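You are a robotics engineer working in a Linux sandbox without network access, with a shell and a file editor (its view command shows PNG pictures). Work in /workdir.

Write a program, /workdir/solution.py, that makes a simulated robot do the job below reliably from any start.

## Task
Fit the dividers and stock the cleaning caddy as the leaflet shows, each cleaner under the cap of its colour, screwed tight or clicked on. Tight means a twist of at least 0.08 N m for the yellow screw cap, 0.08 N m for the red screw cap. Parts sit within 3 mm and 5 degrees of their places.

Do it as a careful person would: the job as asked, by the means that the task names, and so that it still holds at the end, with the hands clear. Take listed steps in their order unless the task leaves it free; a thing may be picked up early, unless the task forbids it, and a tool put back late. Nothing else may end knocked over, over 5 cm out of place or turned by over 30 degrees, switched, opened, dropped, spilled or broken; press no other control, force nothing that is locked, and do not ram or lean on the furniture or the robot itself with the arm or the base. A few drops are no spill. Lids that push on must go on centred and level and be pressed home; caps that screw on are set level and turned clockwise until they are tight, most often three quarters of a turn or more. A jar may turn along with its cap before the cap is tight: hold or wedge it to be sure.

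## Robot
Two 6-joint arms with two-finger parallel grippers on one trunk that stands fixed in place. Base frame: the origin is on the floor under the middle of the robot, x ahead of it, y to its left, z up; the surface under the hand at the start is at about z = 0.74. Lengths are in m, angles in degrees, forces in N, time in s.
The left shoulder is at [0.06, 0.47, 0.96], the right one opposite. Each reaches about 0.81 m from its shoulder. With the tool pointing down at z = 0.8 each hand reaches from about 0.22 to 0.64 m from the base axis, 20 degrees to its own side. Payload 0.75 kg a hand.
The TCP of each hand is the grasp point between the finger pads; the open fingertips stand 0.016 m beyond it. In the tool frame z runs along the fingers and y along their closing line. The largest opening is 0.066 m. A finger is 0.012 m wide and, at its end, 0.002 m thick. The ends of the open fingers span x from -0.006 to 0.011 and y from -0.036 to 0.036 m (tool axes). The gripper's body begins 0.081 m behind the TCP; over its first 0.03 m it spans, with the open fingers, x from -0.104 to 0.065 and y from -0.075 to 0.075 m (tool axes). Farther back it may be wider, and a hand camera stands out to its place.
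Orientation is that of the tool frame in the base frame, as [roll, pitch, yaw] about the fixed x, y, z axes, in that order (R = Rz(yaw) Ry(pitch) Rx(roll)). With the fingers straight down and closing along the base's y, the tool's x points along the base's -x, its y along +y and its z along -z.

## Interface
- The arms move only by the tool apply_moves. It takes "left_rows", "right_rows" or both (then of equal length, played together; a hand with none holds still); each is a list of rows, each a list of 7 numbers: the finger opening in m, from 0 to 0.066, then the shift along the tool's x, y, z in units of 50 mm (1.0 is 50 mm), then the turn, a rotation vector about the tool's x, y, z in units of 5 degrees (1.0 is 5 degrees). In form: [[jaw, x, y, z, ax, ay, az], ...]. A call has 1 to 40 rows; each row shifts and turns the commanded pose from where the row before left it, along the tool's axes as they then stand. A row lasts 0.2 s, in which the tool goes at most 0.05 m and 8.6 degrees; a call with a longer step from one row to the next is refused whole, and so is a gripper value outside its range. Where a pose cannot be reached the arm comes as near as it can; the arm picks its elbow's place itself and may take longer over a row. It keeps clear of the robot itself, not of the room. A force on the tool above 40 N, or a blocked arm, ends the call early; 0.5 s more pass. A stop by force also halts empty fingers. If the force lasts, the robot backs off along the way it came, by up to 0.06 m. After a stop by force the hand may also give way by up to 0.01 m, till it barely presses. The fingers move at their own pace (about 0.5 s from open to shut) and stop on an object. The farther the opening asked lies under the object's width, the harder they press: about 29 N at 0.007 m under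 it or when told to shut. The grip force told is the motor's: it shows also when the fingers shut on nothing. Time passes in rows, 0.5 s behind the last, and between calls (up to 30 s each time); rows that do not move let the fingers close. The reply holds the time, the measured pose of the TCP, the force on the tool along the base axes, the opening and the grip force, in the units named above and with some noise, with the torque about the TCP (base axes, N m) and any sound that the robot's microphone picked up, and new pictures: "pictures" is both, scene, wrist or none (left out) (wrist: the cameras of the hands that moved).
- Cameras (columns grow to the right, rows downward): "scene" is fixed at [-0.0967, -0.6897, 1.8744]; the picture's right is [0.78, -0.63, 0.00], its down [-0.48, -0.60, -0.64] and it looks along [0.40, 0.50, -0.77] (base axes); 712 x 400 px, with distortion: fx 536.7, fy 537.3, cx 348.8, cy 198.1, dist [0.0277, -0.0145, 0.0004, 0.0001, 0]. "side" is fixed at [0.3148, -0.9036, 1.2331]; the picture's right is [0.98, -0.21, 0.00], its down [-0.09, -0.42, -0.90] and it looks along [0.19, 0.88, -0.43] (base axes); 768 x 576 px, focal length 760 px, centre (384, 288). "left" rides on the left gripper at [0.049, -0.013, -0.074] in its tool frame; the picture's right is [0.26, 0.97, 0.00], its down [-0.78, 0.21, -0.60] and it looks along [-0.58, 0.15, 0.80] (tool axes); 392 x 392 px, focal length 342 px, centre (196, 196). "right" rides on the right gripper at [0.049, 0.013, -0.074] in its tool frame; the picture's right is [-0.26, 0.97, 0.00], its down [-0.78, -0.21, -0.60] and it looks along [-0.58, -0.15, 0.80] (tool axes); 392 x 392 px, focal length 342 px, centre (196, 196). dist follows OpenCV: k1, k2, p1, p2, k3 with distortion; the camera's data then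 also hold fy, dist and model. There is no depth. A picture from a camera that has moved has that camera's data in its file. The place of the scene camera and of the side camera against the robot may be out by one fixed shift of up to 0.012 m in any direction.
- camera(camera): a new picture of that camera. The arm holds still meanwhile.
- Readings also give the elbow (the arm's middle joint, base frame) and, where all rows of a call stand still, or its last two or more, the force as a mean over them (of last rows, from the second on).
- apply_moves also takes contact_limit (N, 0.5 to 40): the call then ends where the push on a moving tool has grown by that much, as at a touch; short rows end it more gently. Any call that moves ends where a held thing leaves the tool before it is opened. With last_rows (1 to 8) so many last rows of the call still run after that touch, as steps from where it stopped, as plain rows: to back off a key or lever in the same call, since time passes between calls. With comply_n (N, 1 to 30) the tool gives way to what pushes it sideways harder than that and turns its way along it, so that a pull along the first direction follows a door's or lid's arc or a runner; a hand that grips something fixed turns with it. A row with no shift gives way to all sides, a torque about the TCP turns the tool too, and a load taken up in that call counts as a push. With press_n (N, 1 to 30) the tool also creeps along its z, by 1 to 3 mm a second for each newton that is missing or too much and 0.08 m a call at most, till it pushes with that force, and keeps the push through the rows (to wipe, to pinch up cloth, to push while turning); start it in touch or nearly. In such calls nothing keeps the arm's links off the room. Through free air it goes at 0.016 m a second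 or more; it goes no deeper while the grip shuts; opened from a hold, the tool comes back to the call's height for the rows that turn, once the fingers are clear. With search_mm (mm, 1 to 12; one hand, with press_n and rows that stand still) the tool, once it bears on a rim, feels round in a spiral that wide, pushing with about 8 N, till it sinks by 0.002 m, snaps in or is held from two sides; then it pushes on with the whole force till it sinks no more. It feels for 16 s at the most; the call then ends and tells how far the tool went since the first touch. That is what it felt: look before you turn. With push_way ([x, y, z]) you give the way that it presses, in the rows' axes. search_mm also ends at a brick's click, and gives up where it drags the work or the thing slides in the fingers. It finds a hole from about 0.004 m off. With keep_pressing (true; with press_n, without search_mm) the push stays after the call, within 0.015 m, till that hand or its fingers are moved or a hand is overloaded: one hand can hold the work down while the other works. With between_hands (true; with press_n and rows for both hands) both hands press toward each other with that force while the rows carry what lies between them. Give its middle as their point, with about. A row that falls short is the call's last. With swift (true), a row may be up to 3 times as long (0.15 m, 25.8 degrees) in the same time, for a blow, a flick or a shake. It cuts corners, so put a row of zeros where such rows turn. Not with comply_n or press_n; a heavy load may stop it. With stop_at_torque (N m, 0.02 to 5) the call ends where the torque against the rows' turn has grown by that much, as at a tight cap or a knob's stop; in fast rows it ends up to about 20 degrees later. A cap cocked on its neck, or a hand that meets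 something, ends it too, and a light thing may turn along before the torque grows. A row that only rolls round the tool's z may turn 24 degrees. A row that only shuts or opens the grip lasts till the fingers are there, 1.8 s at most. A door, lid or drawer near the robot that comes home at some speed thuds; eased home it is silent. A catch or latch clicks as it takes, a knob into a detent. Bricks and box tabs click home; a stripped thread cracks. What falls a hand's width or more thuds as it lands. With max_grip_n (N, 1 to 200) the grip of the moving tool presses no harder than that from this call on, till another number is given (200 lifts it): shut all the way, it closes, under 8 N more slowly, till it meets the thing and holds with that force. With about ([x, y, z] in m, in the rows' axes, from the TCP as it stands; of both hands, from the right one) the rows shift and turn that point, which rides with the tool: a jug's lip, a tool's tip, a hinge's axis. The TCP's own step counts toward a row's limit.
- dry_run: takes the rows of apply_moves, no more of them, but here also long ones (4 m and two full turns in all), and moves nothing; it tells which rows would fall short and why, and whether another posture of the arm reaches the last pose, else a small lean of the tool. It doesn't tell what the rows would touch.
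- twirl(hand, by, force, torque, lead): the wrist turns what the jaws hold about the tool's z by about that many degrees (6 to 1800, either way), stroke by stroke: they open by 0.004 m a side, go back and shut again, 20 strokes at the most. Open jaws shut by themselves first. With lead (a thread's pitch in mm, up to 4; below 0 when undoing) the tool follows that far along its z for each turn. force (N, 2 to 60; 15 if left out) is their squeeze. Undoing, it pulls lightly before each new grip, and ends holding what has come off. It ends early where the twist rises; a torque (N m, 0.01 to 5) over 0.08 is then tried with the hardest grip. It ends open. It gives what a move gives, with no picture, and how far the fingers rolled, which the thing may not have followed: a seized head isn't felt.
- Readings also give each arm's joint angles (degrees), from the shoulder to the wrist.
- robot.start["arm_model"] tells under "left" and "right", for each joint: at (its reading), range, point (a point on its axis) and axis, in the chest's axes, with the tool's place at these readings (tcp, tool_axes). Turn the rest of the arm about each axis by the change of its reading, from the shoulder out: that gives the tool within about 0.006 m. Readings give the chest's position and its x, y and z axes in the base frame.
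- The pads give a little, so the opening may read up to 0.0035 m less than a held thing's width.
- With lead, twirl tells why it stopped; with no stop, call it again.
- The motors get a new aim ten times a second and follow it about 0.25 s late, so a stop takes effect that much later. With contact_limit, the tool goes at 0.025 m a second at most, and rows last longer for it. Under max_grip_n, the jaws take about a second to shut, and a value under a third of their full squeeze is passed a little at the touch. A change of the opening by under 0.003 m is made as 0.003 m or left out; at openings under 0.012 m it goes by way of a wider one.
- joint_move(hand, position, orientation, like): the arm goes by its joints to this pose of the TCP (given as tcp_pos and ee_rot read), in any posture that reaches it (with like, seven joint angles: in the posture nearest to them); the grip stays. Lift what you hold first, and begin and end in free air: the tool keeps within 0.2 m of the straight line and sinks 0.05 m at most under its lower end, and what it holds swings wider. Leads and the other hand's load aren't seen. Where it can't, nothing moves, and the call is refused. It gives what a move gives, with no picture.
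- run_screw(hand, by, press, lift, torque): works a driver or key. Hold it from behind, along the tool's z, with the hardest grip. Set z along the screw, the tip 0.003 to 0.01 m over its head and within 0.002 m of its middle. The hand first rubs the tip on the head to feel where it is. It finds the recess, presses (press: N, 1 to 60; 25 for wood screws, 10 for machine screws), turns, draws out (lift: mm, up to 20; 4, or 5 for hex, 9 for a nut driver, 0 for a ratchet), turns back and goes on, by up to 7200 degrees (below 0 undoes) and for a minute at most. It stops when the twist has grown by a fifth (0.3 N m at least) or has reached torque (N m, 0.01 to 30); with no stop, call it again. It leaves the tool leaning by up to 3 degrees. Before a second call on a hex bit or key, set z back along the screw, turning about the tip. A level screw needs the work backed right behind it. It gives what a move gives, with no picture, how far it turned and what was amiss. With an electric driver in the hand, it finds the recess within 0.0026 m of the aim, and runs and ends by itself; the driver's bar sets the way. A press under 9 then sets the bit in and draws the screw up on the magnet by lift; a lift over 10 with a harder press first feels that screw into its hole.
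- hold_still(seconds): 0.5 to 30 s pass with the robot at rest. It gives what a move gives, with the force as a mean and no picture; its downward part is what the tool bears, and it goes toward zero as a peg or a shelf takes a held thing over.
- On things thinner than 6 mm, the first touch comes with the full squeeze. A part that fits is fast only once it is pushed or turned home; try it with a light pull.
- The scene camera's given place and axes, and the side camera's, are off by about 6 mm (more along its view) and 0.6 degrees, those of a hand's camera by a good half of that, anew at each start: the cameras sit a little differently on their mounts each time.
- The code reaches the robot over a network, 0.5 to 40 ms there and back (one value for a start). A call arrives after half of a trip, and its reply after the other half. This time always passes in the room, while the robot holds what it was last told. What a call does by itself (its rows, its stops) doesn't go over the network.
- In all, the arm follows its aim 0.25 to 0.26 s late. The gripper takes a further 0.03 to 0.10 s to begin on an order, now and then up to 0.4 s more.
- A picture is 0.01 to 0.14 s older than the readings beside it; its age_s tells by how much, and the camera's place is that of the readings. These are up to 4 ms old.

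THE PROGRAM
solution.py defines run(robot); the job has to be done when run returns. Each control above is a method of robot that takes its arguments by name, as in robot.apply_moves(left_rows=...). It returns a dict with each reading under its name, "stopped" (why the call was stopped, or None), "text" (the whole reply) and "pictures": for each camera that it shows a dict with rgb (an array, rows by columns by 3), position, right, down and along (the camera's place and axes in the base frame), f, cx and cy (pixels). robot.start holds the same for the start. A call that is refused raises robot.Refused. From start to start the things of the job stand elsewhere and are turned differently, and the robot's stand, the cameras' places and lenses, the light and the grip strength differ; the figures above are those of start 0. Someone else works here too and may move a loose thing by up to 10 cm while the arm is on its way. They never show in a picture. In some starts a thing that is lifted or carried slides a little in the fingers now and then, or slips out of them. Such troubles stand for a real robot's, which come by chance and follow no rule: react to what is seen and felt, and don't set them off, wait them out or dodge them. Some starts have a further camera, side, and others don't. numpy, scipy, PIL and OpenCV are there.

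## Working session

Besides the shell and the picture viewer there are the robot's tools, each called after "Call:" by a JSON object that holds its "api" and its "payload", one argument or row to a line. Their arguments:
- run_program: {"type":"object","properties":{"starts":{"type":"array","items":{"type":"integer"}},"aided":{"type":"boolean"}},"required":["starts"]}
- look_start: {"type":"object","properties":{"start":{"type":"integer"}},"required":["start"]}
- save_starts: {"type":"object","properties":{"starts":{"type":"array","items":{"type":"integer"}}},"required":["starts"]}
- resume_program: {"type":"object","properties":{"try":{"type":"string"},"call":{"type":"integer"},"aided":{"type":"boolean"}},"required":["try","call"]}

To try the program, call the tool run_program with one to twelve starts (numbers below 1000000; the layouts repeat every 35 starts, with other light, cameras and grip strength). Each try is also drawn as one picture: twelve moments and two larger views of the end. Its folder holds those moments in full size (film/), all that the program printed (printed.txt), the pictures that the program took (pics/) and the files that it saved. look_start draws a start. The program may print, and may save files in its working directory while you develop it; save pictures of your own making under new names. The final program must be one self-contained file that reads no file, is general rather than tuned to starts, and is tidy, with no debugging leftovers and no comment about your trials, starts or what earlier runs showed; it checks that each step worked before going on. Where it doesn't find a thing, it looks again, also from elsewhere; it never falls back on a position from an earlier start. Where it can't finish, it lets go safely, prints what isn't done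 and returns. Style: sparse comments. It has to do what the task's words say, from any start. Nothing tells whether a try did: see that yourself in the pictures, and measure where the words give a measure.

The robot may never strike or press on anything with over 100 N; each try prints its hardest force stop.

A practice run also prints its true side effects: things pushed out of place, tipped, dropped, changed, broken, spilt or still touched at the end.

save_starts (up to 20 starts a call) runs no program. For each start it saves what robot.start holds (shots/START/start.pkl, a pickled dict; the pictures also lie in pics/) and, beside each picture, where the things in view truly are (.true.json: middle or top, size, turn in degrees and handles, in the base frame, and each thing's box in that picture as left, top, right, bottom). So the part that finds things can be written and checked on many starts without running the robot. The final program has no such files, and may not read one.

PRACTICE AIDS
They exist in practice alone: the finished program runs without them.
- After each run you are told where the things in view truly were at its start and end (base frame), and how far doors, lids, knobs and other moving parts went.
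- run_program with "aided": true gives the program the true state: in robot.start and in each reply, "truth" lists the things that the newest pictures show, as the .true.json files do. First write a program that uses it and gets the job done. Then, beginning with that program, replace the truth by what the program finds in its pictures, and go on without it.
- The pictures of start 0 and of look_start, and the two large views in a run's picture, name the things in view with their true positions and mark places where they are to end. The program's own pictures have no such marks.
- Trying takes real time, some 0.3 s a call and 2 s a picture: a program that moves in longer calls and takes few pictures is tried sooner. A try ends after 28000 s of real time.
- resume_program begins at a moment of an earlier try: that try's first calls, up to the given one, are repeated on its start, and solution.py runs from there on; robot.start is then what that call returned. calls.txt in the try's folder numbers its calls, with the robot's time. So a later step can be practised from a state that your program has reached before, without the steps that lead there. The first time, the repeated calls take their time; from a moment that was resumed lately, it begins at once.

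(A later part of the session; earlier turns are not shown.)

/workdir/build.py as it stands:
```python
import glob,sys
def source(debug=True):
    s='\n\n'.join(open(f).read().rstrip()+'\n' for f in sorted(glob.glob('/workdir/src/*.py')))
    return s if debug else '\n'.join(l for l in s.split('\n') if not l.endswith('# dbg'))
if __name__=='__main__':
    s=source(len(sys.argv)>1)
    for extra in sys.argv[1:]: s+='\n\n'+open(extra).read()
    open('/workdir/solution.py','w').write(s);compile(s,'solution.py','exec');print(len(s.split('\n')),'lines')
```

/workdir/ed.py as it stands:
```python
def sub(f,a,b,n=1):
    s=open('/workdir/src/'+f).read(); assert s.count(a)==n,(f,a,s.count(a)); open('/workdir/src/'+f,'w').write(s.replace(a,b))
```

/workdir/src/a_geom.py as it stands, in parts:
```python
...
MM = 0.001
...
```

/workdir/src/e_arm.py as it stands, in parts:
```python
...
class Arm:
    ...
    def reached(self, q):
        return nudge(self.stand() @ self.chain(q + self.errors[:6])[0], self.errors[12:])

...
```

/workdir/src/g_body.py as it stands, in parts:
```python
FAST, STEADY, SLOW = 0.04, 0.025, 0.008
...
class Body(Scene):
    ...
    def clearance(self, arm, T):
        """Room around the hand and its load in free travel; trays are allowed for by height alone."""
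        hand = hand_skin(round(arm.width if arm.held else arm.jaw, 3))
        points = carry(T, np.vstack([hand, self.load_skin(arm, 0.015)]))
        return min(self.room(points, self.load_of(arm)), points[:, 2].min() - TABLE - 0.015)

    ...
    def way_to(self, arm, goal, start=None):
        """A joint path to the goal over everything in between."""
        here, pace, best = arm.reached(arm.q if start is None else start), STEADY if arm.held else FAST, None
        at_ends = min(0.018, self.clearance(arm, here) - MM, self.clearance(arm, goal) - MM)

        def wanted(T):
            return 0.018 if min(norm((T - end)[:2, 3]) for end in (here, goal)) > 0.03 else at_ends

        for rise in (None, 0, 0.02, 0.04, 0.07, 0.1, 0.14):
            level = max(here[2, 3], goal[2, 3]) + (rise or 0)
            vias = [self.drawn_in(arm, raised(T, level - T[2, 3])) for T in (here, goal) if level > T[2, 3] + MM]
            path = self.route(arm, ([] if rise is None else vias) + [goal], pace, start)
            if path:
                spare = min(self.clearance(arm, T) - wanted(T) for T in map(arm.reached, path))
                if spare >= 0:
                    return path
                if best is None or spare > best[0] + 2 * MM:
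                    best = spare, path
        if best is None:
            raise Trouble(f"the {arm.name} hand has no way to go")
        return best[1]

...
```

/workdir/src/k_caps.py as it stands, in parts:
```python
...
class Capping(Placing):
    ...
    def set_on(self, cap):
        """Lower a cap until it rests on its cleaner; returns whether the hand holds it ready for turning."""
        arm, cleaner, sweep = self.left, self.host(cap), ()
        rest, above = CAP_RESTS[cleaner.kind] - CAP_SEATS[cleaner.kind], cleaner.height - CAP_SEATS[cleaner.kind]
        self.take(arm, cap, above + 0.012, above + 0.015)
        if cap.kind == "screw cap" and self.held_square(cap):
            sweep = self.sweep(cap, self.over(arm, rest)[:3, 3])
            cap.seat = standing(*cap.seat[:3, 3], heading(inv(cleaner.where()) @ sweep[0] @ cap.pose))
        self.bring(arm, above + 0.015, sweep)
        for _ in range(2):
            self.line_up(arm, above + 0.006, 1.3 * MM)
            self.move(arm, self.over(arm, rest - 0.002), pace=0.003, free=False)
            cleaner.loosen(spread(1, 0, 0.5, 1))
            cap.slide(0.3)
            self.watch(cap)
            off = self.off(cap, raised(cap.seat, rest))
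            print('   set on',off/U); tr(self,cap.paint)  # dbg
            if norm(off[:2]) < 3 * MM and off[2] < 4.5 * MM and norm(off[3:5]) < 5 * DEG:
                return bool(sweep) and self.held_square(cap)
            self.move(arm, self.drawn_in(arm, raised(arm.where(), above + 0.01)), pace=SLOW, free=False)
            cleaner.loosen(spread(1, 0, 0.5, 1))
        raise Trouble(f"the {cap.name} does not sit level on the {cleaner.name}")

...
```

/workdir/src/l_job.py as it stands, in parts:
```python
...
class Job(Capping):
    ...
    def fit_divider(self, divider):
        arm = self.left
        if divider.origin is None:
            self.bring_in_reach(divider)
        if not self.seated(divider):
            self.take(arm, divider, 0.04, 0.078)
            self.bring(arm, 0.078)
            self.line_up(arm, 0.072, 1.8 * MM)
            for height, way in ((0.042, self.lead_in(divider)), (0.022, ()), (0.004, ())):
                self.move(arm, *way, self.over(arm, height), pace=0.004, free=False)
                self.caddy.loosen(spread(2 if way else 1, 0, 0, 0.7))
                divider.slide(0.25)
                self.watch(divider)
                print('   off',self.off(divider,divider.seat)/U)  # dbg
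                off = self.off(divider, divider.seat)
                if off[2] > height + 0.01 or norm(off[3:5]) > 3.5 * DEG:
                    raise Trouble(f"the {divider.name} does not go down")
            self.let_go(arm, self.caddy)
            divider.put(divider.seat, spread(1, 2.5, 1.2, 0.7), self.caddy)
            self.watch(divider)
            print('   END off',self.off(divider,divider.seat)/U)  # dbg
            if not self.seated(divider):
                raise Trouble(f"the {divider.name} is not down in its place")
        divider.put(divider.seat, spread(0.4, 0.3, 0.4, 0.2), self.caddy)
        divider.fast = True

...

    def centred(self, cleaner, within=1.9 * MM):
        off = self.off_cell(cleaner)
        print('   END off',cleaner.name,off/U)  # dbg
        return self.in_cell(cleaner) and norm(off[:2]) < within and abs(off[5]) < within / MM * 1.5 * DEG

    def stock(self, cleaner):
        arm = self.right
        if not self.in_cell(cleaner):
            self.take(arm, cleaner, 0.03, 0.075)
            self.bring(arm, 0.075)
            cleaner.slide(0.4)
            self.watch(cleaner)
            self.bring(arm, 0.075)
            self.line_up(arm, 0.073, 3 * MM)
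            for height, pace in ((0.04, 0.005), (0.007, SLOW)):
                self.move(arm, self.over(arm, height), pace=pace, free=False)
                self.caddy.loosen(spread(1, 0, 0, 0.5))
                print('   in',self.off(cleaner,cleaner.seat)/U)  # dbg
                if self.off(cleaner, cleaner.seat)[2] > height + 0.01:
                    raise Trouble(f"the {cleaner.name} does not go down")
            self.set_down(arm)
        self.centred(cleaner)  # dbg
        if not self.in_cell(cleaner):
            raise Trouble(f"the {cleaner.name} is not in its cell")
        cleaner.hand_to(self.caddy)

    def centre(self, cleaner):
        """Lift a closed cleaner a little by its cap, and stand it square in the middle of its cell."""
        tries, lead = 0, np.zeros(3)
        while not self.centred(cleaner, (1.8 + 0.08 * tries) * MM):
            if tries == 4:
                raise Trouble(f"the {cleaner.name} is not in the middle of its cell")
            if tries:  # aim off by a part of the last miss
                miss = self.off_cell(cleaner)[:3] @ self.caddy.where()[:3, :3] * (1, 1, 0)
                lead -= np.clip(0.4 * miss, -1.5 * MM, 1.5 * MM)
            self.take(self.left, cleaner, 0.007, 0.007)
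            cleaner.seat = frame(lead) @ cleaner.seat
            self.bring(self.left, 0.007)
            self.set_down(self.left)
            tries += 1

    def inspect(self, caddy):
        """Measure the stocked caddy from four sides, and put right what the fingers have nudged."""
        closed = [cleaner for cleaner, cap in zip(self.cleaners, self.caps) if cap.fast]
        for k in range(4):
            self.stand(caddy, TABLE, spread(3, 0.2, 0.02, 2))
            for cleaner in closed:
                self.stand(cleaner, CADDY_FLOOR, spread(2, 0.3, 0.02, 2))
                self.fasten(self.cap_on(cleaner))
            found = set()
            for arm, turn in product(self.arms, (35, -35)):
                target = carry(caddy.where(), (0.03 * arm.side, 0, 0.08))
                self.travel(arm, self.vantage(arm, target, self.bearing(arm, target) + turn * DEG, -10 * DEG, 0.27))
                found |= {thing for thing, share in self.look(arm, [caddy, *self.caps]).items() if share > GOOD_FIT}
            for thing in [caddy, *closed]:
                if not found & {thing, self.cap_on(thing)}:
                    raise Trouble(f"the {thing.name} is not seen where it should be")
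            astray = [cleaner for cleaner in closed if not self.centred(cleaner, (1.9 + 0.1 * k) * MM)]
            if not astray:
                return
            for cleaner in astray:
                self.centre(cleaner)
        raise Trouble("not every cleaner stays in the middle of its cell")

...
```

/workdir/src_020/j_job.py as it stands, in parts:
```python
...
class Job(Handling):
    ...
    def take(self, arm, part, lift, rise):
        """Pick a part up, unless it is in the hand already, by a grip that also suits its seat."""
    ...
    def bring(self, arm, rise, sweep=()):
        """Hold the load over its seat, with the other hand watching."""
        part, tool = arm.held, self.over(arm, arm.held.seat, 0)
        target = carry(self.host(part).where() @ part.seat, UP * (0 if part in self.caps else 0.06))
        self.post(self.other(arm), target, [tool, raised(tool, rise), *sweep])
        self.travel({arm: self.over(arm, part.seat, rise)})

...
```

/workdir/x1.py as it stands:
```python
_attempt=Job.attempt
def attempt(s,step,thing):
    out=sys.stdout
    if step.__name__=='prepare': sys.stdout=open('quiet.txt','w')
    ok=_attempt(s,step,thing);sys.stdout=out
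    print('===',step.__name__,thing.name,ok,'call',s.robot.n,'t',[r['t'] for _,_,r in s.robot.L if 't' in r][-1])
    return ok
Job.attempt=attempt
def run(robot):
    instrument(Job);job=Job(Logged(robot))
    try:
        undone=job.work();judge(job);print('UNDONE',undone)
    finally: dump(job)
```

```bash
cd /workdir && python3 - <<'EOF'
from ed import sub
sub('g_body.py','''        here, pace, best = arm.reached(arm.q if start is None else start), STEADY if arm.held else FAST, None
        at_ends = min(0.018, self.clearance(arm, here) - MM, self.clearance(arm, goal) - MM)
''','''        here, best = arm.reached(arm.q if start is None else start), None
        pace, margin = (STEADY, 0.028) if arm.held else (FAST, 0.018)  # a load may have slid down in the fingers
        at_ends = min(margin, self.clearance(arm, here) - MM, self.clearance(arm, goal) - MM)
''')
sub('g_body.py','return 0.018 if min(norm','return margin if min(norm')
sub('l_job.py','''            self.take(arm, divider, 0.04, 0.078)
            self.bring(arm, 0.078)''','''            self.take(arm, divider, 0.04, 0.086)
            self.bring(arm, 0.086)''')
sub('k_caps.py','above + 0.012, above + 0.015)','above + 0.012, above + 0.018)')
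sub('k_caps.py','self.bring(arm, above + 0.015, sweep)','self.bring(arm, above + 0.018, sweep)')
sub('l_job.py','(1.8 + 0.08 * tries) * MM','(1.6 + 0.12 * tries) * MM')
sub('l_job.py','(1.9 + 0.1 * k) * MM','(1.75 + 0.15 * k) * MM')
sub('l_job.py','def centred(self, cleaner, within=1.9 * MM):','def centred(self, cleaner, within):')
sub('l_job.py','self.centred(cleaner)  # dbg','self.centred(cleaner, MM)  # dbg')
EOF
(python3 dry.py 25 6 3 15 0 > v/d1.txt &  python3 dry.py 11 18 20 27 31 > v/d0.txt; wait); cat v/d0.txt v/d1.txt
```

```text
11 [] rows 2652 shots 171 30s []
18 [] rows 2389 shots 164 30s []
20 [] rows 2546 shots 170 35s []
27 [] rows 2577 shots 166 32s []
31 [] rows 2430 shots 164 30s []
25 [] rows 2593 shots 166 30s []
6 [] rows 2432 shots 165 29s []
3 [] rows 2433 shots 169 33s []
15 [] rows 2460 shots 165 30s []
0 [] rows 2502 shots 169 30s []
```

```bash
cd /workdir && rm -rf src_036 && cp -r src src_036 && (python3 dry.py 1 2 4 5 7 8 9 10 12 13 14 16 > v/d1.txt &  python3 dry.py 17 19 21 22 23 24 26 28 29 30 32 33 34 > v/d0.txt; wait); cat v/d0.txt v/d1.txt; python3 build.py devrun.py x1.py
```

```text
17 [] rows 2438 shots 164 30s []
19 [] rows 2381 shots 164 29s []
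21 [] rows 2420 shots 164 31s []
22 [] rows 2491 shots 169 30s []
23 [] rows 2432 shots 164 29s []
24 [] rows 2360 shots 164 29s []
26 [] rows 2446 shots 169 29s []
28 [] rows 2434 shots 164 30s []
29 [] rows 2387 shots 164 28s []
30 [] rows 2357 shots 164 27s []
32 [] rows 2407 shots 164 28s []
33 [] rows 2424 shots 164 28s []
34 [] rows 2441 shots 164 28s []
1 [] rows 2464 shots 169 30s []
2 [] rows 2349 shots 164 29s []
4 [] rows 2465 shots 164 31s []
5 [] rows 2436 shots 164 29s []
7 [] rows 2351 shots 164 28s []
8 [] rows 2360 shots 164 30s []
9 [] rows 2466 shots 169 29s []
10 [] rows 2452 shots 164 30s []
12 [] rows 2418 shots 164 29s []
13 [] rows 2464 shots 164 29s []
14 [] rows 2432 shots 164 29s []
16 [] rows 2368 shots 164 28s []
2261 lines
```

Call:
{"api": "run_program", "payload": {
  "starts": [60,1005,2029],
  "aided": true
}}

```text
start 60: the program ran to its end; ended at 1280 s after 905 calls; force stops 0; side effects: none; picture: runs/036_start60/film.png
truly, at the start (base frame, m): cleaning caddy middle [0.515, -0.082, 0.771], turned -162.0 degrees; long divider middle [0.718, 0.17, 0.772], turned -90.0 degrees; short divider middle [0.678, 0.17, 0.772], turned -90.0 degrees; short divider middle [0.638, 0.17, 0.772], turned -90.0 degrees; yellow bottle middle [0.542, -0.455, 0.8], turned -90.0 degrees; blue can middle [0.542, -0.295, 0.807], turned -90.0 degrees; orange can middle [0.638, -0.375, 0.807], turned -90.0 degrees; green shaker middle [0.638, -0.455, 0.792], turned -90.0 degrees; purple shaker middle [0.638, -0.295, 0.792], turned -90.0 degrees; red bottle middle [0.542, -0.375, 0.8], turned -90.0 degrees; yellow screw cap middle [0.498, 0.17, 0.753], turned -90.0 degrees; blue spray cap middle [0.576, 0.092, 0.76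], turned -90.0 degrees; orange spray cap middle [0.498, 0.248, 0.76], turned -90.0 degrees; green shaker lid middle [0.576, 0.17, 0.751], turned -90.0 degrees; purple shaker lid middle [0.498, 0.092, 0.751], turned -90.0 degrees; red screw cap middle [0.576, 0.248, 0.753], turned -90.0 degrees
truly, at the end (base frame, m): cleaning caddy middle [0.295, 0.03, 0.771], turned -92.0 degrees; long divider middle [0.296, 0.03, 0.772], turned -92.0 degrees; short divider middle [0.294, -0.004, 0.772], turned 178.0 degrees; short divider middle [0.297, 0.064, 0.772], turned 177.0 degrees; yellow bottle middle [0.331, 0.097, 0.8], turned -92.0 degrees; blue can middle [0.33, 0.027, 0.807], turned -93.0 degrees; orange can middle [0.326, -0.039, 0.807], turned -88.0 degrees; green shaker middle [0.263, 0.101, 0.792], turned -86.0 degrees; purple shaker middle [0.262, 0.031, 0.792], turned -100.0 degrees; red bottle middle [0.258, -0.037, 0.8], turned -93.0 degrees; yellow screw cap middle [0.331, 0.097, 0.852], turned -107.0 degrees; blue spray cap middle [0.33, 0.027, 0.86], turned -90.0 degrees; orange spray cap middle [0.326, -0.039, 0.86], turned -116.0 degrees; green shaker lid middle [0.263, 0.101, 0.838], turned -90.0 degrees; purple shaker lid middle [0.262, 0.031, 0.838], turned -98.0 degrees; red screw cap middle [0.258, -0.037, 0.852], turned 5.0 degrees
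0.98 blue_cap:1.00 purple_cap:0.88 red_cap:1.00 orange_cap:0.85 yellow_bot:0.82 red_bottle:0.93 caddy:0.82 blue_can:0.89
[896] 1270s 9  l [0.2938, 0.3263, 1.0011] w0.0656 g0.1 F[2.2, -2.1, 1.0]  
[897] 1272s 5  r [0.2767, -0.0909, 0.9722] w0.066 g0.2 F[-2.1, -3.6, -1.5]  
   [898] right sees orange_cap:0.97 blue_cap:0.98 purple_cap:0.88 yellow_cap:1.00 green_cap:0.97 red_bottle:0.96 yellow_bot:0.70 caddy:0.74 orange_can:1.00 blue_can:0.70 purple_sha:1.00 long_divid:0.75
[899] 1275s 9  r [0.2152, -0.0174, 0.9708] w0.066 g0.1 F[-1.1, -5.0, -1.0]  
   [900] right sees purple_cap:0.95 orange_cap:0.95 blue_cap:0.91 green_cap:1.00 yellow_cap:0.95 red_bottle:0.62 yellow_bot:1.00 orange_can:0.87 blue_can:0.60 caddy:0.56 long_divid:0.69 short_divi:0.68
   END off yellow bottle [ -0.59  -1.14   0.22   0.00  -0.00   0.63]
   END off blue can [  0.54  -1.47   0.03   0.00   0.00   0.00]
   END off orange can [ -0.67   1.40   0.01  -0.00  -0.00  -0.00]
   END off green shaker [ -1.07   0.92  -0.08  -0.00   0.00  -0.00]
   END off purple shaker [  0.14  -0.11   0.05   0.00   0.00   0.00]
   END off red bottle [ -0.47   0.94   0.31  -0.00   0.00  -0.27]
=== inspect caddy True call 900 t 1274.7
[901] 1276s 1  l [0.2952, 0.3252, 0.9981] w0.0656 g0.0 F[-0.9, 2.3, -1.6]  
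[902] 1280s 17  r [0.2956, -0.3424, 0.999] w0.066 g0.0 F[3.5, 2.4, 1.3]  
JUDGE caddy [0.295, 0.03, 0.771] -92.0 est [  0.30   0.03   0.77] -91.74516468214529
JUDGE  long divider       [ -0.03   1.00  32.00] yaw 0 tilt 0 foot 4
JUDGE  short divider      [ 34.01   0.19  32.00] yaw -90 tilt 0 foot 4
JUDGE  short divider      [-34.05   0.81  32.00] yaw -91 tilt 0 foot 4
JUDGE  yellow bottle      [-68.22  33.64  60.00] yaw 0 tilt 0 foot 4
JUDGE  blue can           [  1.78  35.08  67.00] yaw -1 tilt 0 foot 4
JUDGE  orange can         [ 67.88  33.39  67.00] yaw 4 tilt 0 foot 4
JUDGE  green shaker       [-69.84 -34.46  52.00] yaw 6 tilt 0 foot 4
JUDGE  purple shaker      [  0.15 -33.01  52.00] yaw -8 tilt 0 foot 4
JUDGE  red bottle         [ 68.25 -34.64  60.00] yaw -1 tilt 0 foot 4
JUDGE  yellow screw cap   [-68.22  33.64 112.00] yaw -15 tilt 0 foot 102
JUDGE  blue spray cap     [  1.78  35.08 120.00] yaw 2 tilt 0 foot 104
JUDGE  orange spray cap   [ 67.88  33.39 120.00] yaw -24 tilt 0 foot 104
JUDGE  green shaker lid   [-69.84 -34.46  98.00] yaw 2 tilt 0 foot 90
JUDGE  purple shaker lid  [  0.15 -33.01  98.00] yaw -6 tilt 0 foot 90
JUDGE  red screw cap      [ 68.25 -34.64 112.00] yaw 97 tilt 0 foot 102
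UNDONE []

start 1005: the program ran to its end; ended at 1169 s after 750 calls; force stops 0; side effects: none; picture: runs/036_start1005/film.png
truly, at the start (base frame, m): cleaning caddy middle [0.515, -0.082, 0.771], turned -162.0 degrees; long divider middle [0.718, 0.17, 0.772], turned -90.0 degrees; short divider middle [0.678, 0.17, 0.772], turned -90.0 degrees; short divider middle [0.638, 0.17, 0.772], turned -90.0 degrees; yellow bottle middle [0.542, -0.455, 0.8], turned -90.0 degrees; blue can middle [0.542, -0.295, 0.807], turned -90.0 degrees; orange can middle [0.638, -0.375, 0.807], turned -90.0 degrees; green shaker middle [0.638, -0.455, 0.792], turned -90.0 degrees; purple shaker middle [0.638, -0.295, 0.792], turned -90.0 degrees; red bottle middle [0.542, -0.375, 0.8], turned -90.0 degrees; yellow screw cap middle [0.498, 0.17, 0.753], turned -90.0 degrees; blue spray cap middle [0.576, 0.092, 0.76], turned -90.0 degrees; orange spray cap middle [0.498, 0.248, 0.76], turned -90.0 degrees; green shaker lid middle [0.576, 0.17, 0.751], turned -90.0 degrees; purple shaker lid middle [0.498, 0.092, 0.751], turned -90.0 degrees; red screw cap middle [0.576, 0.248, 0.753], turned -90.0 degrees
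truly, at the end (base frame, m): cleaning caddy middle [0.293, 0.034, 0.771], turned -91.0 degrees; long divider middle [0.294, 0.034, 0.772], turned -91.0 degrees; short divider middle [0.293, 0.0, 0.772], turned 179.0 degrees; short divider middle [0.293, 0.068, 0.772], turned 179.0 degrees; yellow bottle middle [0.328, 0.102, 0.8], turned -91.0 degrees; blue can middle [0.326, 0.033, 0.807], turned -90.0 degrees; orange can middle [0.326, -0.035, 0.807], turned -91.0 degrees; green shaker middle [0.259, 0.103, 0.792], turned -90.0 degrees; purple shaker middle [0.259, 0.036, 0.792], turned -87.0 degrees; red bottle middle [0.258, -0.036, 0.8], turned -91.0 degrees; yellow screw cap middle [0.328, 0.102, 0.852], turned -61.0 degrees; blue spray cap middle [0.326, 0.033, 0.86], turned -92.0 degrees; orange spray cap middle [0.326, -0.035, 0.86], turned -89.0 degrees; green shaker lid middle [0.259, 0.103, 0.838], turned -91.0 degrees; purple shaker lid middle [0.259, 0.036, 0.838], turned -90.0 degrees; red screw cap middle [0.258, -0.036, 0.852], turned 1.0 degrees
 0.154, 0.9818] w0.0659 g0.1 F[2.8, -4.0, 0.3]  
   [740] left sees yellow_cap:1.00 green_cap:0.95 blue_cap:0.73 purple_cap:0.91 red_cap:1.00 yellow_bot:0.72 red_bottle:0.66 caddy:0.77 blue_can:0.78 orange_cap:0.59
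[741] 1160s 10  l [0.2963, 0.3258, 1.0015] w0.0659 g0.0 F[3.6, -2.8, 0.8]  
[742] 1161s 5  r [0.2805, -0.0867, 0.9787] w0.0655 g0.0 F[-1.9, -3.3, -0.9]  
   [743] right sees orange_cap:0.87 blue_cap:0.98 purple_cap:0.94 yellow_cap:1.00 green_cap:1.00 red_bottle:0.85 caddy:0.73 orange_can:0.62 blue_can:1.00 purple_sha:0.80
[744] 1164s 9  r [0.2162, -0.0163, 0.9799] w0.0655 g0.0 F[-1.8, -5.4, -1.8]  
   [745] right sees purple_cap:0.86 orange_cap:0.76 blue_cap:0.83 green_cap:1.00 yellow_cap:1.00 red_bottle:0.68 yellow_bot:1.00 caddy:0.68
   END off yellow bottle [  0.38  -1.13   0.27  -0.00  -0.00  -0.12]
   END off blue can [ -1.52  -0.52   0.11  -0.00   0.00  -0.00]
   END off orange can [ -0.65   0.49   0.11  -0.00  -0.00  -0.00]
   END off green shaker [ -0.54  -0.40   0.07   0.00   0.00   0.00]
   END off purple shaker [ -0.24   1.16   0.18   0.00   0.00   0.00]
   END off red bottle [ -0.23  -1.32   0.04  -0.00   0.00  -0.55]
=== inspect caddy True call 745 t 1164.0
[746] 1165s 1  l [0.2977, 0.3254, 0.9985] w0.0659 g0.1 F[-2.4, 1.9, -1.3]  
[747] 1169s 17  r [0.2935, -0.3406, 1.0012] w0.0655 g0.1 F[3.0, 1.5, 0.8]  
JUDGE caddy [0.293, 0.034, 0.771] -91.0 est [  0.30   0.04   0.77] -89.81400134017815
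JUDGE  long divider       [ -0.02   1.00  32.00] yaw 0 tilt 0 foot 4
JUDGE  short divider      [ 33.99   0.59  32.00] yaw -90 tilt 0 foot 4
JUDGE  short divider      [-33.99  -0.59  32.00] yaw -90 tilt 0 foot 4
JUDGE  yellow bottle      [-68.60  33.81  60.00] yaw 0 tilt 0 foot 4
JUDGE  blue can           [  0.42  33.01  67.00] yaw 1 tilt 0 foot 4
JUDGE  orange can         [ 68.41  34.20  67.00] yaw 0 tilt 0 foot 4
JUDGE  green shaker       [-68.40 -35.20  52.00] yaw 1 tilt 0 foot 4
JUDGE  purple shaker      [ -1.41 -34.03  52.00] yaw 4 tilt 0 foot 4
JUDGE  red bottle         [ 70.60 -33.77  60.00] yaw 0 tilt 0 foot 4
JUDGE  yellow screw cap   [-68.60  33.81 112.00] yaw 30 tilt 0 foot 102
JUDGE  blue spray cap     [  0.42  33.01 120.00] yaw -1 tilt 0 foot 104
JUDGE  orange spray cap   [ 68.41  34.20 120.00] yaw 2 tilt 0 foot 104
JUDGE  green shaker lid   [-68.40 -35.20  98.00] yaw 0 tilt 0 foot 90
JUDGE  purple shaker lid  [ -1.41 -34.03  98.00] yaw 1 tilt 0 foot 90
JUDGE  red screw cap      [ 70.60 -33.77 112.00] yaw 92 tilt 0 foot 102
UNDONE []

start 2029: the program ran to its end; ended at 1044 s after 700 calls; force stops 0; side effects: none; picture: runs/036_start2029/film.png
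truly, at the start (base frame, m): cleaning caddy middle [0.485, -0.114, 0.771], turned -169.0 degrees; long divider middle [0.668, 0.17, 0.772], turned -90.0 degrees; short divider middle [0.628, 0.17, 0.772], turned -90.0 degrees; short divider middle [0.588, 0.17, 0.772], turned -90.0 degrees; yellow bottle middle [0.492, -0.455, 0.8], turned -90.0 degrees; blue can middle [0.492, -0.295, 0.807], turned -90.0 degrees; orange can middle [0.588, -0.375, 0.807], turned -90.0 degrees; green shaker middle [0.588, -0.455, 0.792], turned -90.0 degrees; purple shaker middle [0.588, -0.295, 0.792], turned -90.0 degrees; red bottle middle [0.492, -0.375, 0.8], turned -90.0 degrees; yellow screw cap middle [0.448, 0.17, 0.753], turned -90.0 degrees; blue spray cap middle [0.526, 0.092, 0.76], turned -90.0 degrees; orange spray cap middle [0.447, 0.338, 0.756], turned 36.0 degrees; green shaker lid middle [0.526, 0.17, 0.751], turned -90.0 degrees; purple shaker lid middle [0.448, 0.092, 0.751], turned -90.0 degrees; red screw cap middle [0.526, 0.248, 0.753], turned -90.0 degrees
truly, at the end (base frame, m): cleaning caddy middle [0.299, 0.031, 0.771], turned -91.0 degrees; long divider middle [0.299, 0.031, 0.772], turned -91.0 degrees; short divider middle [0.298, -0.003, 0.772], turned 179.0 degrees; short divider middle [0.299, 0.065, 0.772], turned 179.0 degrees; yellow bottle middle [0.333, 0.1, 0.8], turned -92.0 degrees; blue can middle [0.333, 0.031, 0.807], turned -89.0 degrees; orange can middle [0.331, -0.038, 0.807], turned -89.0 degrees; green shaker middle [0.266, 0.101, 0.792], turned -88.0 degrees; purple shaker middle [0.265, 0.033, 0.792], turned -90.0 degrees; red bottle middle [0.263, -0.038, 0.8], turned -90.0 degrees; yellow screw cap middle [0.333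, 0.1, 0.852], turned -88.0 degrees; blue spray cap middle [0.333, 0.031, 0.86], turned -91.0 degrees; orange spray cap middle [0.331, -0.038, 0.86], turned 9.0 degrees; green shaker lid middle [0.266, 0.101, 0.838], turned -90.0 degrees; purple shaker lid middle [0.265, 0.033, 0.838], turned -90.0 degrees; red screw cap middle [0.263, -0.038, 0.852], turned -10.0 degrees
1] w0.0656 g0.0 F[2.0, -4.3, 1.0]  
   [690] left sees green_cap:0.95 blue_cap:0.82 purple_cap:0.84 red_cap:1.00 orange_cap:0.72 yellow_bot:0.83 red_bottle:0.63 caddy:0.78
[691] 1035s 9  l [0.29, 0.3251, 1.003] w0.0656 g0.1 F[3.2, -1.8, 1.2]  
[692] 1037s 5  r [0.2844, -0.0876, 0.9792] w0.0656 g0.0 F[-2.2, -3.7, -2.0]  
   [693] right sees orange_cap:0.87 blue_cap:0.95 purple_cap:0.94 yellow_cap:0.95 green_cap:0.97 red_bottle:0.94 yellow_bot:0.70 caddy:0.70 orange_can:1.00 blue_can:0.75 purple_sha:0.62 long_divid:0.69
[694] 1040s 9  r [0.215, -0.0168, 0.9813] w0.0656 g0.0 F[-2.3, -5.3, -1.4]  
   [695] right sees purple_cap:0.91 orange_cap:0.91 blue_cap:0.90 green_cap:0.89 yellow_cap:0.95 yellow_bot:1.00 caddy:0.61 long_divid:0.67 red_bottle:0.62
   END off yellow bottle [ -1.05   0.48  -0.01  -0.00  -0.00  -1.23]
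   END off blue can [ -0.81  -0.35   0.06   0.00   0.00   0.00]
   END off orange can [ -1.13   0.03   0.05  -0.00  -0.00  -0.00]
   END off green shaker [ -0.29  -0.15   0.06   0.00   0.00   0.00]
   END off purple shaker [ -0.44   0.81   0.17   0.00   0.00   0.00]
   END off red bottle [ -0.93  -0.94  -0.06  -0.00   0.00   0.38]
=== inspect caddy True call 695 t 1039.5
[696] 1040s 1  l [0.2936, 0.3274, 0.9989] w0.0656 g0.0 F[-2.3, 0.5, -1.9]  
[697] 1044s 16  r [0.2954, -0.335, 1.0015] w0.0656 g0.0 F[3.4, 1.8, 0.6]  
JUDGE caddy [0.299, 0.031, 0.771] -91.0 est [  0.30   0.03   0.77] -90.60267516735543
JUDGE  long divider       [  0.00   0.00  32.00] yaw 0 tilt 0 foot 4
JUDGE  short divider      [ 34.01  -0.41  32.00] yaw -90 tilt 0 foot 4
JUDGE  short divider      [-33.99  -0.59  32.00] yaw -90 tilt 0 foot 4
JUDGE  yellow bottle      [-69.58  32.79  60.00] yaw -1 tilt 0 foot 4
JUDGE  blue can           [ -0.59  33.99  67.00] yaw 2 tilt 0 foot 4
JUDGE  orange can         [ 68.43  33.20  67.00] yaw 2 tilt 0 foot 4
JUDGE  green shaker       [-69.41 -34.22  52.00] yaw 3 tilt 0 foot 4
JUDGE  purple shaker      [ -1.41 -34.03  52.00] yaw 1 tilt 0 foot 4
JUDGE  red bottle         [ 69.62 -34.79  60.00] yaw 1 tilt 0 foot 4
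JUDGE  yellow screw cap   [-69.58  32.79 112.00] yaw 3 tilt 0 foot 102
JUDGE  blue spray cap     [ -0.59  33.99 120.00] yaw 0 tilt 0 foot 104
JUDGE  orange spray cap   [ 68.43  33.20 120.00] yaw 100 tilt 0 foot 104
JUDGE  green shaker lid   [-69.41 -34.22  98.00] yaw 1 tilt 0 foot 90
JUDGE  purple shaker lid  [ -1.41 -34.03  98.00] yaw 1 tilt 0 foot 90
JUDGE  red screw cap      [ 69.62 -34.79 112.00] yaw 81 tilt 0 foot 102
UNDONE []
```

```bash
cd /workdir && python3 build.py && python3 lint.py; cp solution.py final_036.py; wc -l solution.py; grep -n "import\|open(" solution.py | head -20; cat judge.py
```

```text
2168 lines
undefined refusal 1041
undefined trouble 2106
2167 solution.py
1:from collections import namedtuple
2:from functools import lru_cache
3:from itertools import product
5:import cv2
6:import numpy as np
7:from scipy.linalg import block_diag
8:from scipy.spatial import ConvexHull
9:from scipy.spatial.transform import Rotation
import re,sys,numpy as np
P={'long divider':[(0,0)],'short divider':[(34.5,0),(-34.5,0)],'yellow':[(-69,34)],'blue':[(0,34)],'orange':[(69,34)],'green':[(-69,-34)],'purple':[(0,-34)],'red':[(69,-34)]}
for line in sys.stdin:
    T=[(n.strip(),np.array(eval(c)),float(y)) for n,c,y in re.findall(r'([a-z ]+) middle (\[.*?\]), turned (\S+) degrees',line)]
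    if not T: continue
    _,c,y=T[0];parts=[t for t in T[1:] if t[0].split()[-1] not in('cap','lid')]
    def offs(a):
        a=np.radians(a);R=np.array([[np.cos(a),np.sin(a)],[-np.sin(a),np.cos(a)]])
        return [min(np.linalg.norm(R@(p-c)[:2]*1e3-q) for q in P.get(n) or P[n.split()[0]]) for n,p,_ in parts]
    print(line.split()[0],'max %.1f'%max(offs(y)),' '.join(f"{n.split()[0]} {o:.1f}/{(t-y+45)%90-45:.0f}" for (n,_,t),o in zip(parts,offs(y))))
```

Call:
{"api": "run_program", "payload": {
  "starts": [3010,3014,3020,3030,3035]
}}

```text
start 3010: the program ran to its end; ended at 1079 s after 723 calls; force stops 0; side effects: none; picture: runs/037_start3010/film.png
truly, at the start (base frame, m): cleaning caddy middle [0.539, -0.099, 0.771], turned 0.0 degrees; long divider middle [0.668, 0.17, 0.772], turned -90.0 degrees; short divider middle [0.628, 0.17, 0.772], turned -90.0 degrees; short divider middle [0.588, 0.17, 0.772], turned -90.0 degrees; yellow bottle middle [0.492, -0.455, 0.8], turned -90.0 degrees; blue can middle [0.492, -0.295, 0.807], turned -90.0 degrees; orange can middle [0.588, -0.375, 0.807], turned -90.0 degrees; green shaker middle [0.588, -0.455, 0.792], turned -90.0 degrees; purple shaker middle [0.588, -0.295, 0.792], turned -90.0 degrees; red bottle middle [0.492, -0.375, 0.8], turned -90.0 degrees; yellow screw cap middle [0.448, 0.17, 0.753], turned -90.0 degrees; blue spray cap middle [0.526, 0.092, 0.76], turned -90.0 degrees; orange spray cap middle [0.435, 0.338, 0.756], turned -67.0 degrees; green shaker lid middle [0.526, 0.17, 0.751], turned -90.0 degrees; purple shaker lid middle [0.448, 0.092, 0.751], turned -90.0 degrees; red screw cap middle [0.526, 0.248, 0.753], turned -90.0 degrees
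truly, at the end (base frame, m): cleaning caddy middle [0.299, 0.032, 0.771], turned -90.0 degrees; long divider middle [0.299, 0.032, 0.772], turned -90.0 degrees; short divider middle [0.299, -0.002, 0.772], turned 180.0 degrees; short divider middle [0.299, 0.066, 0.772], turned 180.0 degrees; yellow bottle middle [0.333, 0.101, 0.8], turned -90.0 degrees; blue can middle [0.333, 0.031, 0.807], turned -91.0 degrees; orange can middle [0.333, -0.037, 0.807], turned -90.0 degrees; green shaker middle [0.264, 0.102, 0.792], turned -90.0 degrees; purple shaker middle [0.263, 0.032, 0.792], turned -91.0 degrees; red bottle middle [0.265, -0.037, 0.8], turned -90.0 degrees; yellow screw cap middle [0.333, 0.101, 0.852], turned -89.0 degrees; blue spray cap middle [0.333, 0.031, 0.86], turned -89.0 degrees; orange spray cap middle [0.333, -0.037, 0.86], turned -99.0 degrees; green shaker lid middle [0.264, 0.102, 0.838], turned -86.0 degrees; purple shaker lid middle [0.263, 0.032, 0.838], turned -91.0 degrees; red screw cap middle [0.265, -0.037, 0.852], turned -10.0 degrees
trouble: the caddy is not where it was
trouble: the long divider does not go down
the caddy is stocked

start 3014: the program ran to its end; ended at 1060 s after 680 calls; force stops 0; side effects: none; picture: runs/037_start3014/film.png
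truly, at the start (base frame, m): cleaning caddy middle [0.52, -0.06, 0.771], turned 173.0 degrees; long divider middle [0.668, 0.17, 0.772], turned -90.0 degrees; short divider middle [0.628, 0.17, 0.772], turned -90.0 degrees; short divider middle [0.588, 0.17, 0.772], turned -90.0 degrees; yellow bottle middle [0.492, -0.455, 0.8], turned -90.0 degrees; blue can middle [0.492, -0.295, 0.807], turned -90.0 degrees; orange can middle [0.588, -0.375, 0.807], turned -90.0 degrees; green shaker middle [0.588, -0.455, 0.792], turned -90.0 degrees; purple shaker middle [0.588, -0.295, 0.792], turned -90.0 degrees; red bottle middle [0.492, -0.375, 0.8], turned -90.0 degrees; yellow screw cap middle [0.464, 0.342, 0.749], turned -139.0 degrees; blue spray cap middle [0.526, 0.092, 0.76], turned -90.0 degrees; orange spray cap middle [0.448, 0.248, 0.76], turned -90.0 degrees; green shaker lid middle [0.526, 0.17, 0.751], turned -90.0 degrees; purple shaker lid middle [0.448, 0.092, 0.751], turned -90.0 degrees; red screw cap middle [0.526, 0.248, 0.753], turned -90.0 degrees
truly, at the end (base frame, m): cleaning caddy middle [0.302, 0.036, 0.771], turned -92.0 degrees; long divider middle [0.303, 0.036, 0.772], turned -92.0 degrees; short divider middle [0.302, 0.002, 0.772], turned 178.0 degrees; short divider middle [0.304, 0.07, 0.772], turned 178.0 degrees; yellow bottle middle [0.338, 0.103, 0.8], turned -91.0 degrees; blue can middle [0.337, 0.034, 0.807], turned -91.0 degrees; orange can middle [0.335, -0.034, 0.807], turned -93.0 degrees; green shaker middle [0.27, 0.106, 0.792], turned -91.0 degrees; purple shaker middle [0.268, 0.037, 0.792], turned -94.0 degrees; red bottle middle [0.266, -0.032, 0.8], turned -92.0 degrees; yellow screw cap middle [0.338,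 0.103, 0.852], turned -137.0 degrees; blue spray cap middle [0.337, 0.034, 0.86], turned -90.0 degrees; orange spray cap middle [0.335, -0.034, 0.86], turned -102.0 degrees; green shaker lid middle [0.27, 0.106, 0.838], turned -92.0 degrees; purple shaker lid middle [0.268, 0.037, 0.838], turned -92.0 degrees; red screw cap middle [0.266, -0.032, 0.852], turned -10.0 degrees
trouble: the yellow cap does not sit level on the yellow bottle
the caddy is stocked

start 3020: the program ran to its end; ended at 1013 s after 657 calls; force stops 0; side effects: none; picture: runs/037_start3020/film.png
truly, at the start (base frame, m): cleaning caddy middle [0.487, -0.075, 0.771], turned 165.0 degrees; long divider middle [0.668, 0.17, 0.772], turned -90.0 degrees; short divider middle [0.628, 0.17, 0.772], turned -90.0 degrees; short divider middle [0.588, 0.17, 0.772], turned -90.0 degrees; yellow bottle middle [0.492, -0.455, 0.8], turned -90.0 degrees; blue can middle [0.492, -0.295, 0.807], turned -90.0 degrees; orange can middle [0.588, -0.375, 0.807], turned -90.0 degrees; green shaker middle [0.588, -0.455, 0.792], turned -90.0 degrees; purple shaker middle [0.588, -0.295, 0.792], turned -90.0 degrees; red bottle middle [0.492, -0.375, 0.8], turned -90.0 degrees; yellow screw cap middle [0.445, 0.241, 0.753], turned -45.0 degrees; blue spray cap middle [0.526, 0.092, 0.76], turned -90.0 degrees; orange spray cap middle [0.413, 0.34, 0.756], turned -5.0 degrees; green shaker lid middle [0.526, 0.17, 0.751], turned -90.0 degrees; purple shaker lid middle [0.448, 0.092, 0.751], turned -90.0 degrees; red screw cap middle [0.526, 0.248, 0.753], turned -90.0 degrees
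truly, at the end (base frame, m): cleaning caddy middle [0.295, 0.045, 0.771], turned -89.0 degrees; long divider middle [0.295, 0.046, 0.772], turned -89.0 degrees; short divider middle [0.296, 0.011, 0.772], turned -179.0 degrees; short divider middle [0.295, 0.08, 0.772], turned -179.0 degrees; yellow bottle middle [0.328, 0.113, 0.8], turned -89.0 degrees; blue can middle [0.329, 0.046, 0.807], turned -91.0 degrees; orange can middle [0.33, -0.023, 0.807], turned -87.0 degrees; green shaker middle [0.261, 0.115, 0.792], turned -89.0 degrees; purple shaker middle [0.26, 0.044, 0.792], turned -92.0 degrees; red bottle middle [0.261, -0.023, 0.8], turned -89.0 degrees; yellow screw cap middle [0.328, 0.113, 0.852], turned -33.0 degrees; blue spray cap middle [0.329, 0.046, 0.86], turned -90.0 degrees; orange spray cap middle [0.33, -0.023, 0.86], turned -22.0 degrees; green shaker lid middle [0.261, 0.115, 0.838], turned -91.0 degrees; purple shaker lid middle [0.26, 0.044, 0.838], turned -89.0 degrees; red screw cap middle [0.261, -0.023, 0.852], turned -11.0 degrees
the caddy is stocked

start 3030: the program ran to its end; ended at 1032 s after 693 calls; force stops 0; side effects: none; picture: runs/037_start3030/film.png
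truly, at the start (base frame, m): cleaning caddy middle [0.548, -0.123, 0.771], turned -16.0 degrees; long divider middle [0.668, 0.12, 0.772], turned -90.0 degrees; short divider middle [0.628, 0.12, 0.772], turned -90.0 degrees; short divider middle [0.588, 0.12, 0.772], turned -90.0 degrees; yellow bottle middle [0.477, -0.502, 0.8], turned -91.0 degrees; blue can middle [0.479, -0.342, 0.807], turned -91.0 degrees; orange can middle [0.574, -0.423, 0.807], turned -91.0 degrees; green shaker middle [0.572, -0.503, 0.792], turned -91.0 degrees; purple shaker middle [0.575, -0.343, 0.792], turned -91.0 degrees; red bottle middle [0.478, -0.422, 0.8], turned -91.0 degrees; yellow screw cap middle [0.456, 0.111, 0.753], turned 73.0 degrees; blue spray cap middle [0.526, 0.042, 0.76], turned -90.0 degrees; orange spray cap middle [0.448, 0.198, 0.76], turned -90.0 degrees; green shaker lid middle [0.526, 0.12, 0.751], turned -90.0 degrees; purple shaker lid middle [0.448, 0.042, 0.751], turned -90.0 degrees; red screw cap middle [0.526, 0.198, 0.753], turned -90.0 degrees
truly, at the end (base frame, m): cleaning caddy middle [0.305, 0.026, 0.771], turned -92.0 degrees; long divider middle [0.305, 0.027, 0.772], turned -92.0 degrees; short divider middle [0.303, -0.008, 0.772], turned -2.0 degrees; short divider middle [0.306, 0.061, 0.772], turned 178.0 degrees; yellow bottle middle [0.341, 0.094, 0.8], turned -93.0 degrees; blue can middle [0.338, 0.025, 0.807], turned -88.0 degrees; orange can middle [0.336, -0.043, 0.807], turned -91.0 degrees; green shaker middle [0.274, 0.097, 0.792], turned -91.0 degrees; purple shaker middle [0.272, 0.029, 0.792], turned -90.0 degrees; red bottle middle [0.268, -0.041, 0.8], turned -92.0 degrees; yellow screw cap middle [0.341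, 0.094, 0.852], turned 84.0 degrees; blue spray cap middle [0.338, 0.025, 0.86], turned -89.0 degrees; orange spray cap middle [0.336, -0.043, 0.86], turned -103.0 degrees; green shaker lid middle [0.274, 0.097, 0.838], turned -88.0 degrees; purple shaker lid middle [0.272, 0.029, 0.838], turned -90.0 degrees; red screw cap middle [0.268, -0.041, 0.852], turned 7.0 degrees
the caddy is stocked

start 3035: the program ran to its end; ended at 998 s after 654 calls; force stops 0; side effects: none; picture: runs/037_start3035/film.png
truly, at the start (base frame, m): cleaning caddy middle [0.515, -0.082, 0.771], turned -162.0 degrees; long divider middle [0.718, 0.17, 0.772], turned -90.0 degrees; short divider middle [0.678, 0.17, 0.772], turned -90.0 degrees; short divider middle [0.638, 0.17, 0.772], turned -90.0 degrees; yellow bottle middle [0.542, -0.455, 0.8], turned -90.0 degrees; blue can middle [0.542, -0.295, 0.807], turned -90.0 degrees; orange can middle [0.638, -0.375, 0.807], turned -90.0 degrees; green shaker middle [0.638, -0.455, 0.792], turned -90.0 degrees; purple shaker middle [0.638, -0.295, 0.792], turned -90.0 degrees; red bottle middle [0.542, -0.375, 0.8], turned -90.0 degrees; yellow screw cap middle [0.498, 0.17, 0.753], turned -90.0 degrees; blue spray cap middle [0.576, 0.092, 0.76], turned -90.0 degrees; orange spray cap middle [0.498, 0.248, 0.76], turned -90.0 degrees; green shaker lid middle [0.576, 0.17, 0.751], turned -90.0 degrees; purple shaker lid middle [0.498, 0.092, 0.751], turned -90.0 degrees; red screw cap middle [0.576, 0.248, 0.753], turned -90.0 degrees
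truly, at the end (base frame, m): cleaning caddy middle [0.297, 0.034, 0.771], turned -90.0 degrees; long divider middle [0.298, 0.034, 0.772], turned -90.0 degrees; short divider middle [0.297, 0.0, 0.772], turned -180.0 degrees; short divider middle [0.297, 0.069, 0.772], turned -180.0 degrees; yellow bottle middle [0.329, 0.104, 0.8], turned -90.0 degrees; blue can middle [0.33, 0.036, 0.807], turned -90.0 degrees; orange can middle [0.331, -0.035, 0.807], turned -88.0 degrees; green shaker middle [0.262, 0.103, 0.792], turned -88.0 degrees; purple shaker middle [0.264, 0.035, 0.792], turned -90.0 degrees; red bottle middle [0.263, -0.034, 0.8], turned -90.0 degrees; yellow screw cap middle [0.329, 0.104, 0.852], turned -92.0 degrees; blue spray cap middle [0.33, 0.036, 0.86], turned -87.0 degrees; orange spray cap middle [0.331, -0.035, 0.86], turned -88.0 degrees; green shaker lid middle [0.262, 0.103, 0.838], turned -87.0 degrees; purple shaker lid middle [0.264, 0.035, 0.838], turned -79.0 degrees; red screw cap middle [0.263, -0.034, 0.852], turned -3.0 degrees
trouble: stopped on the way: stopped in row 3 (right hand): the held thing left the tool; the commanded pose is now the measured one
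the blue can slipped out
the caddy is stocked
```

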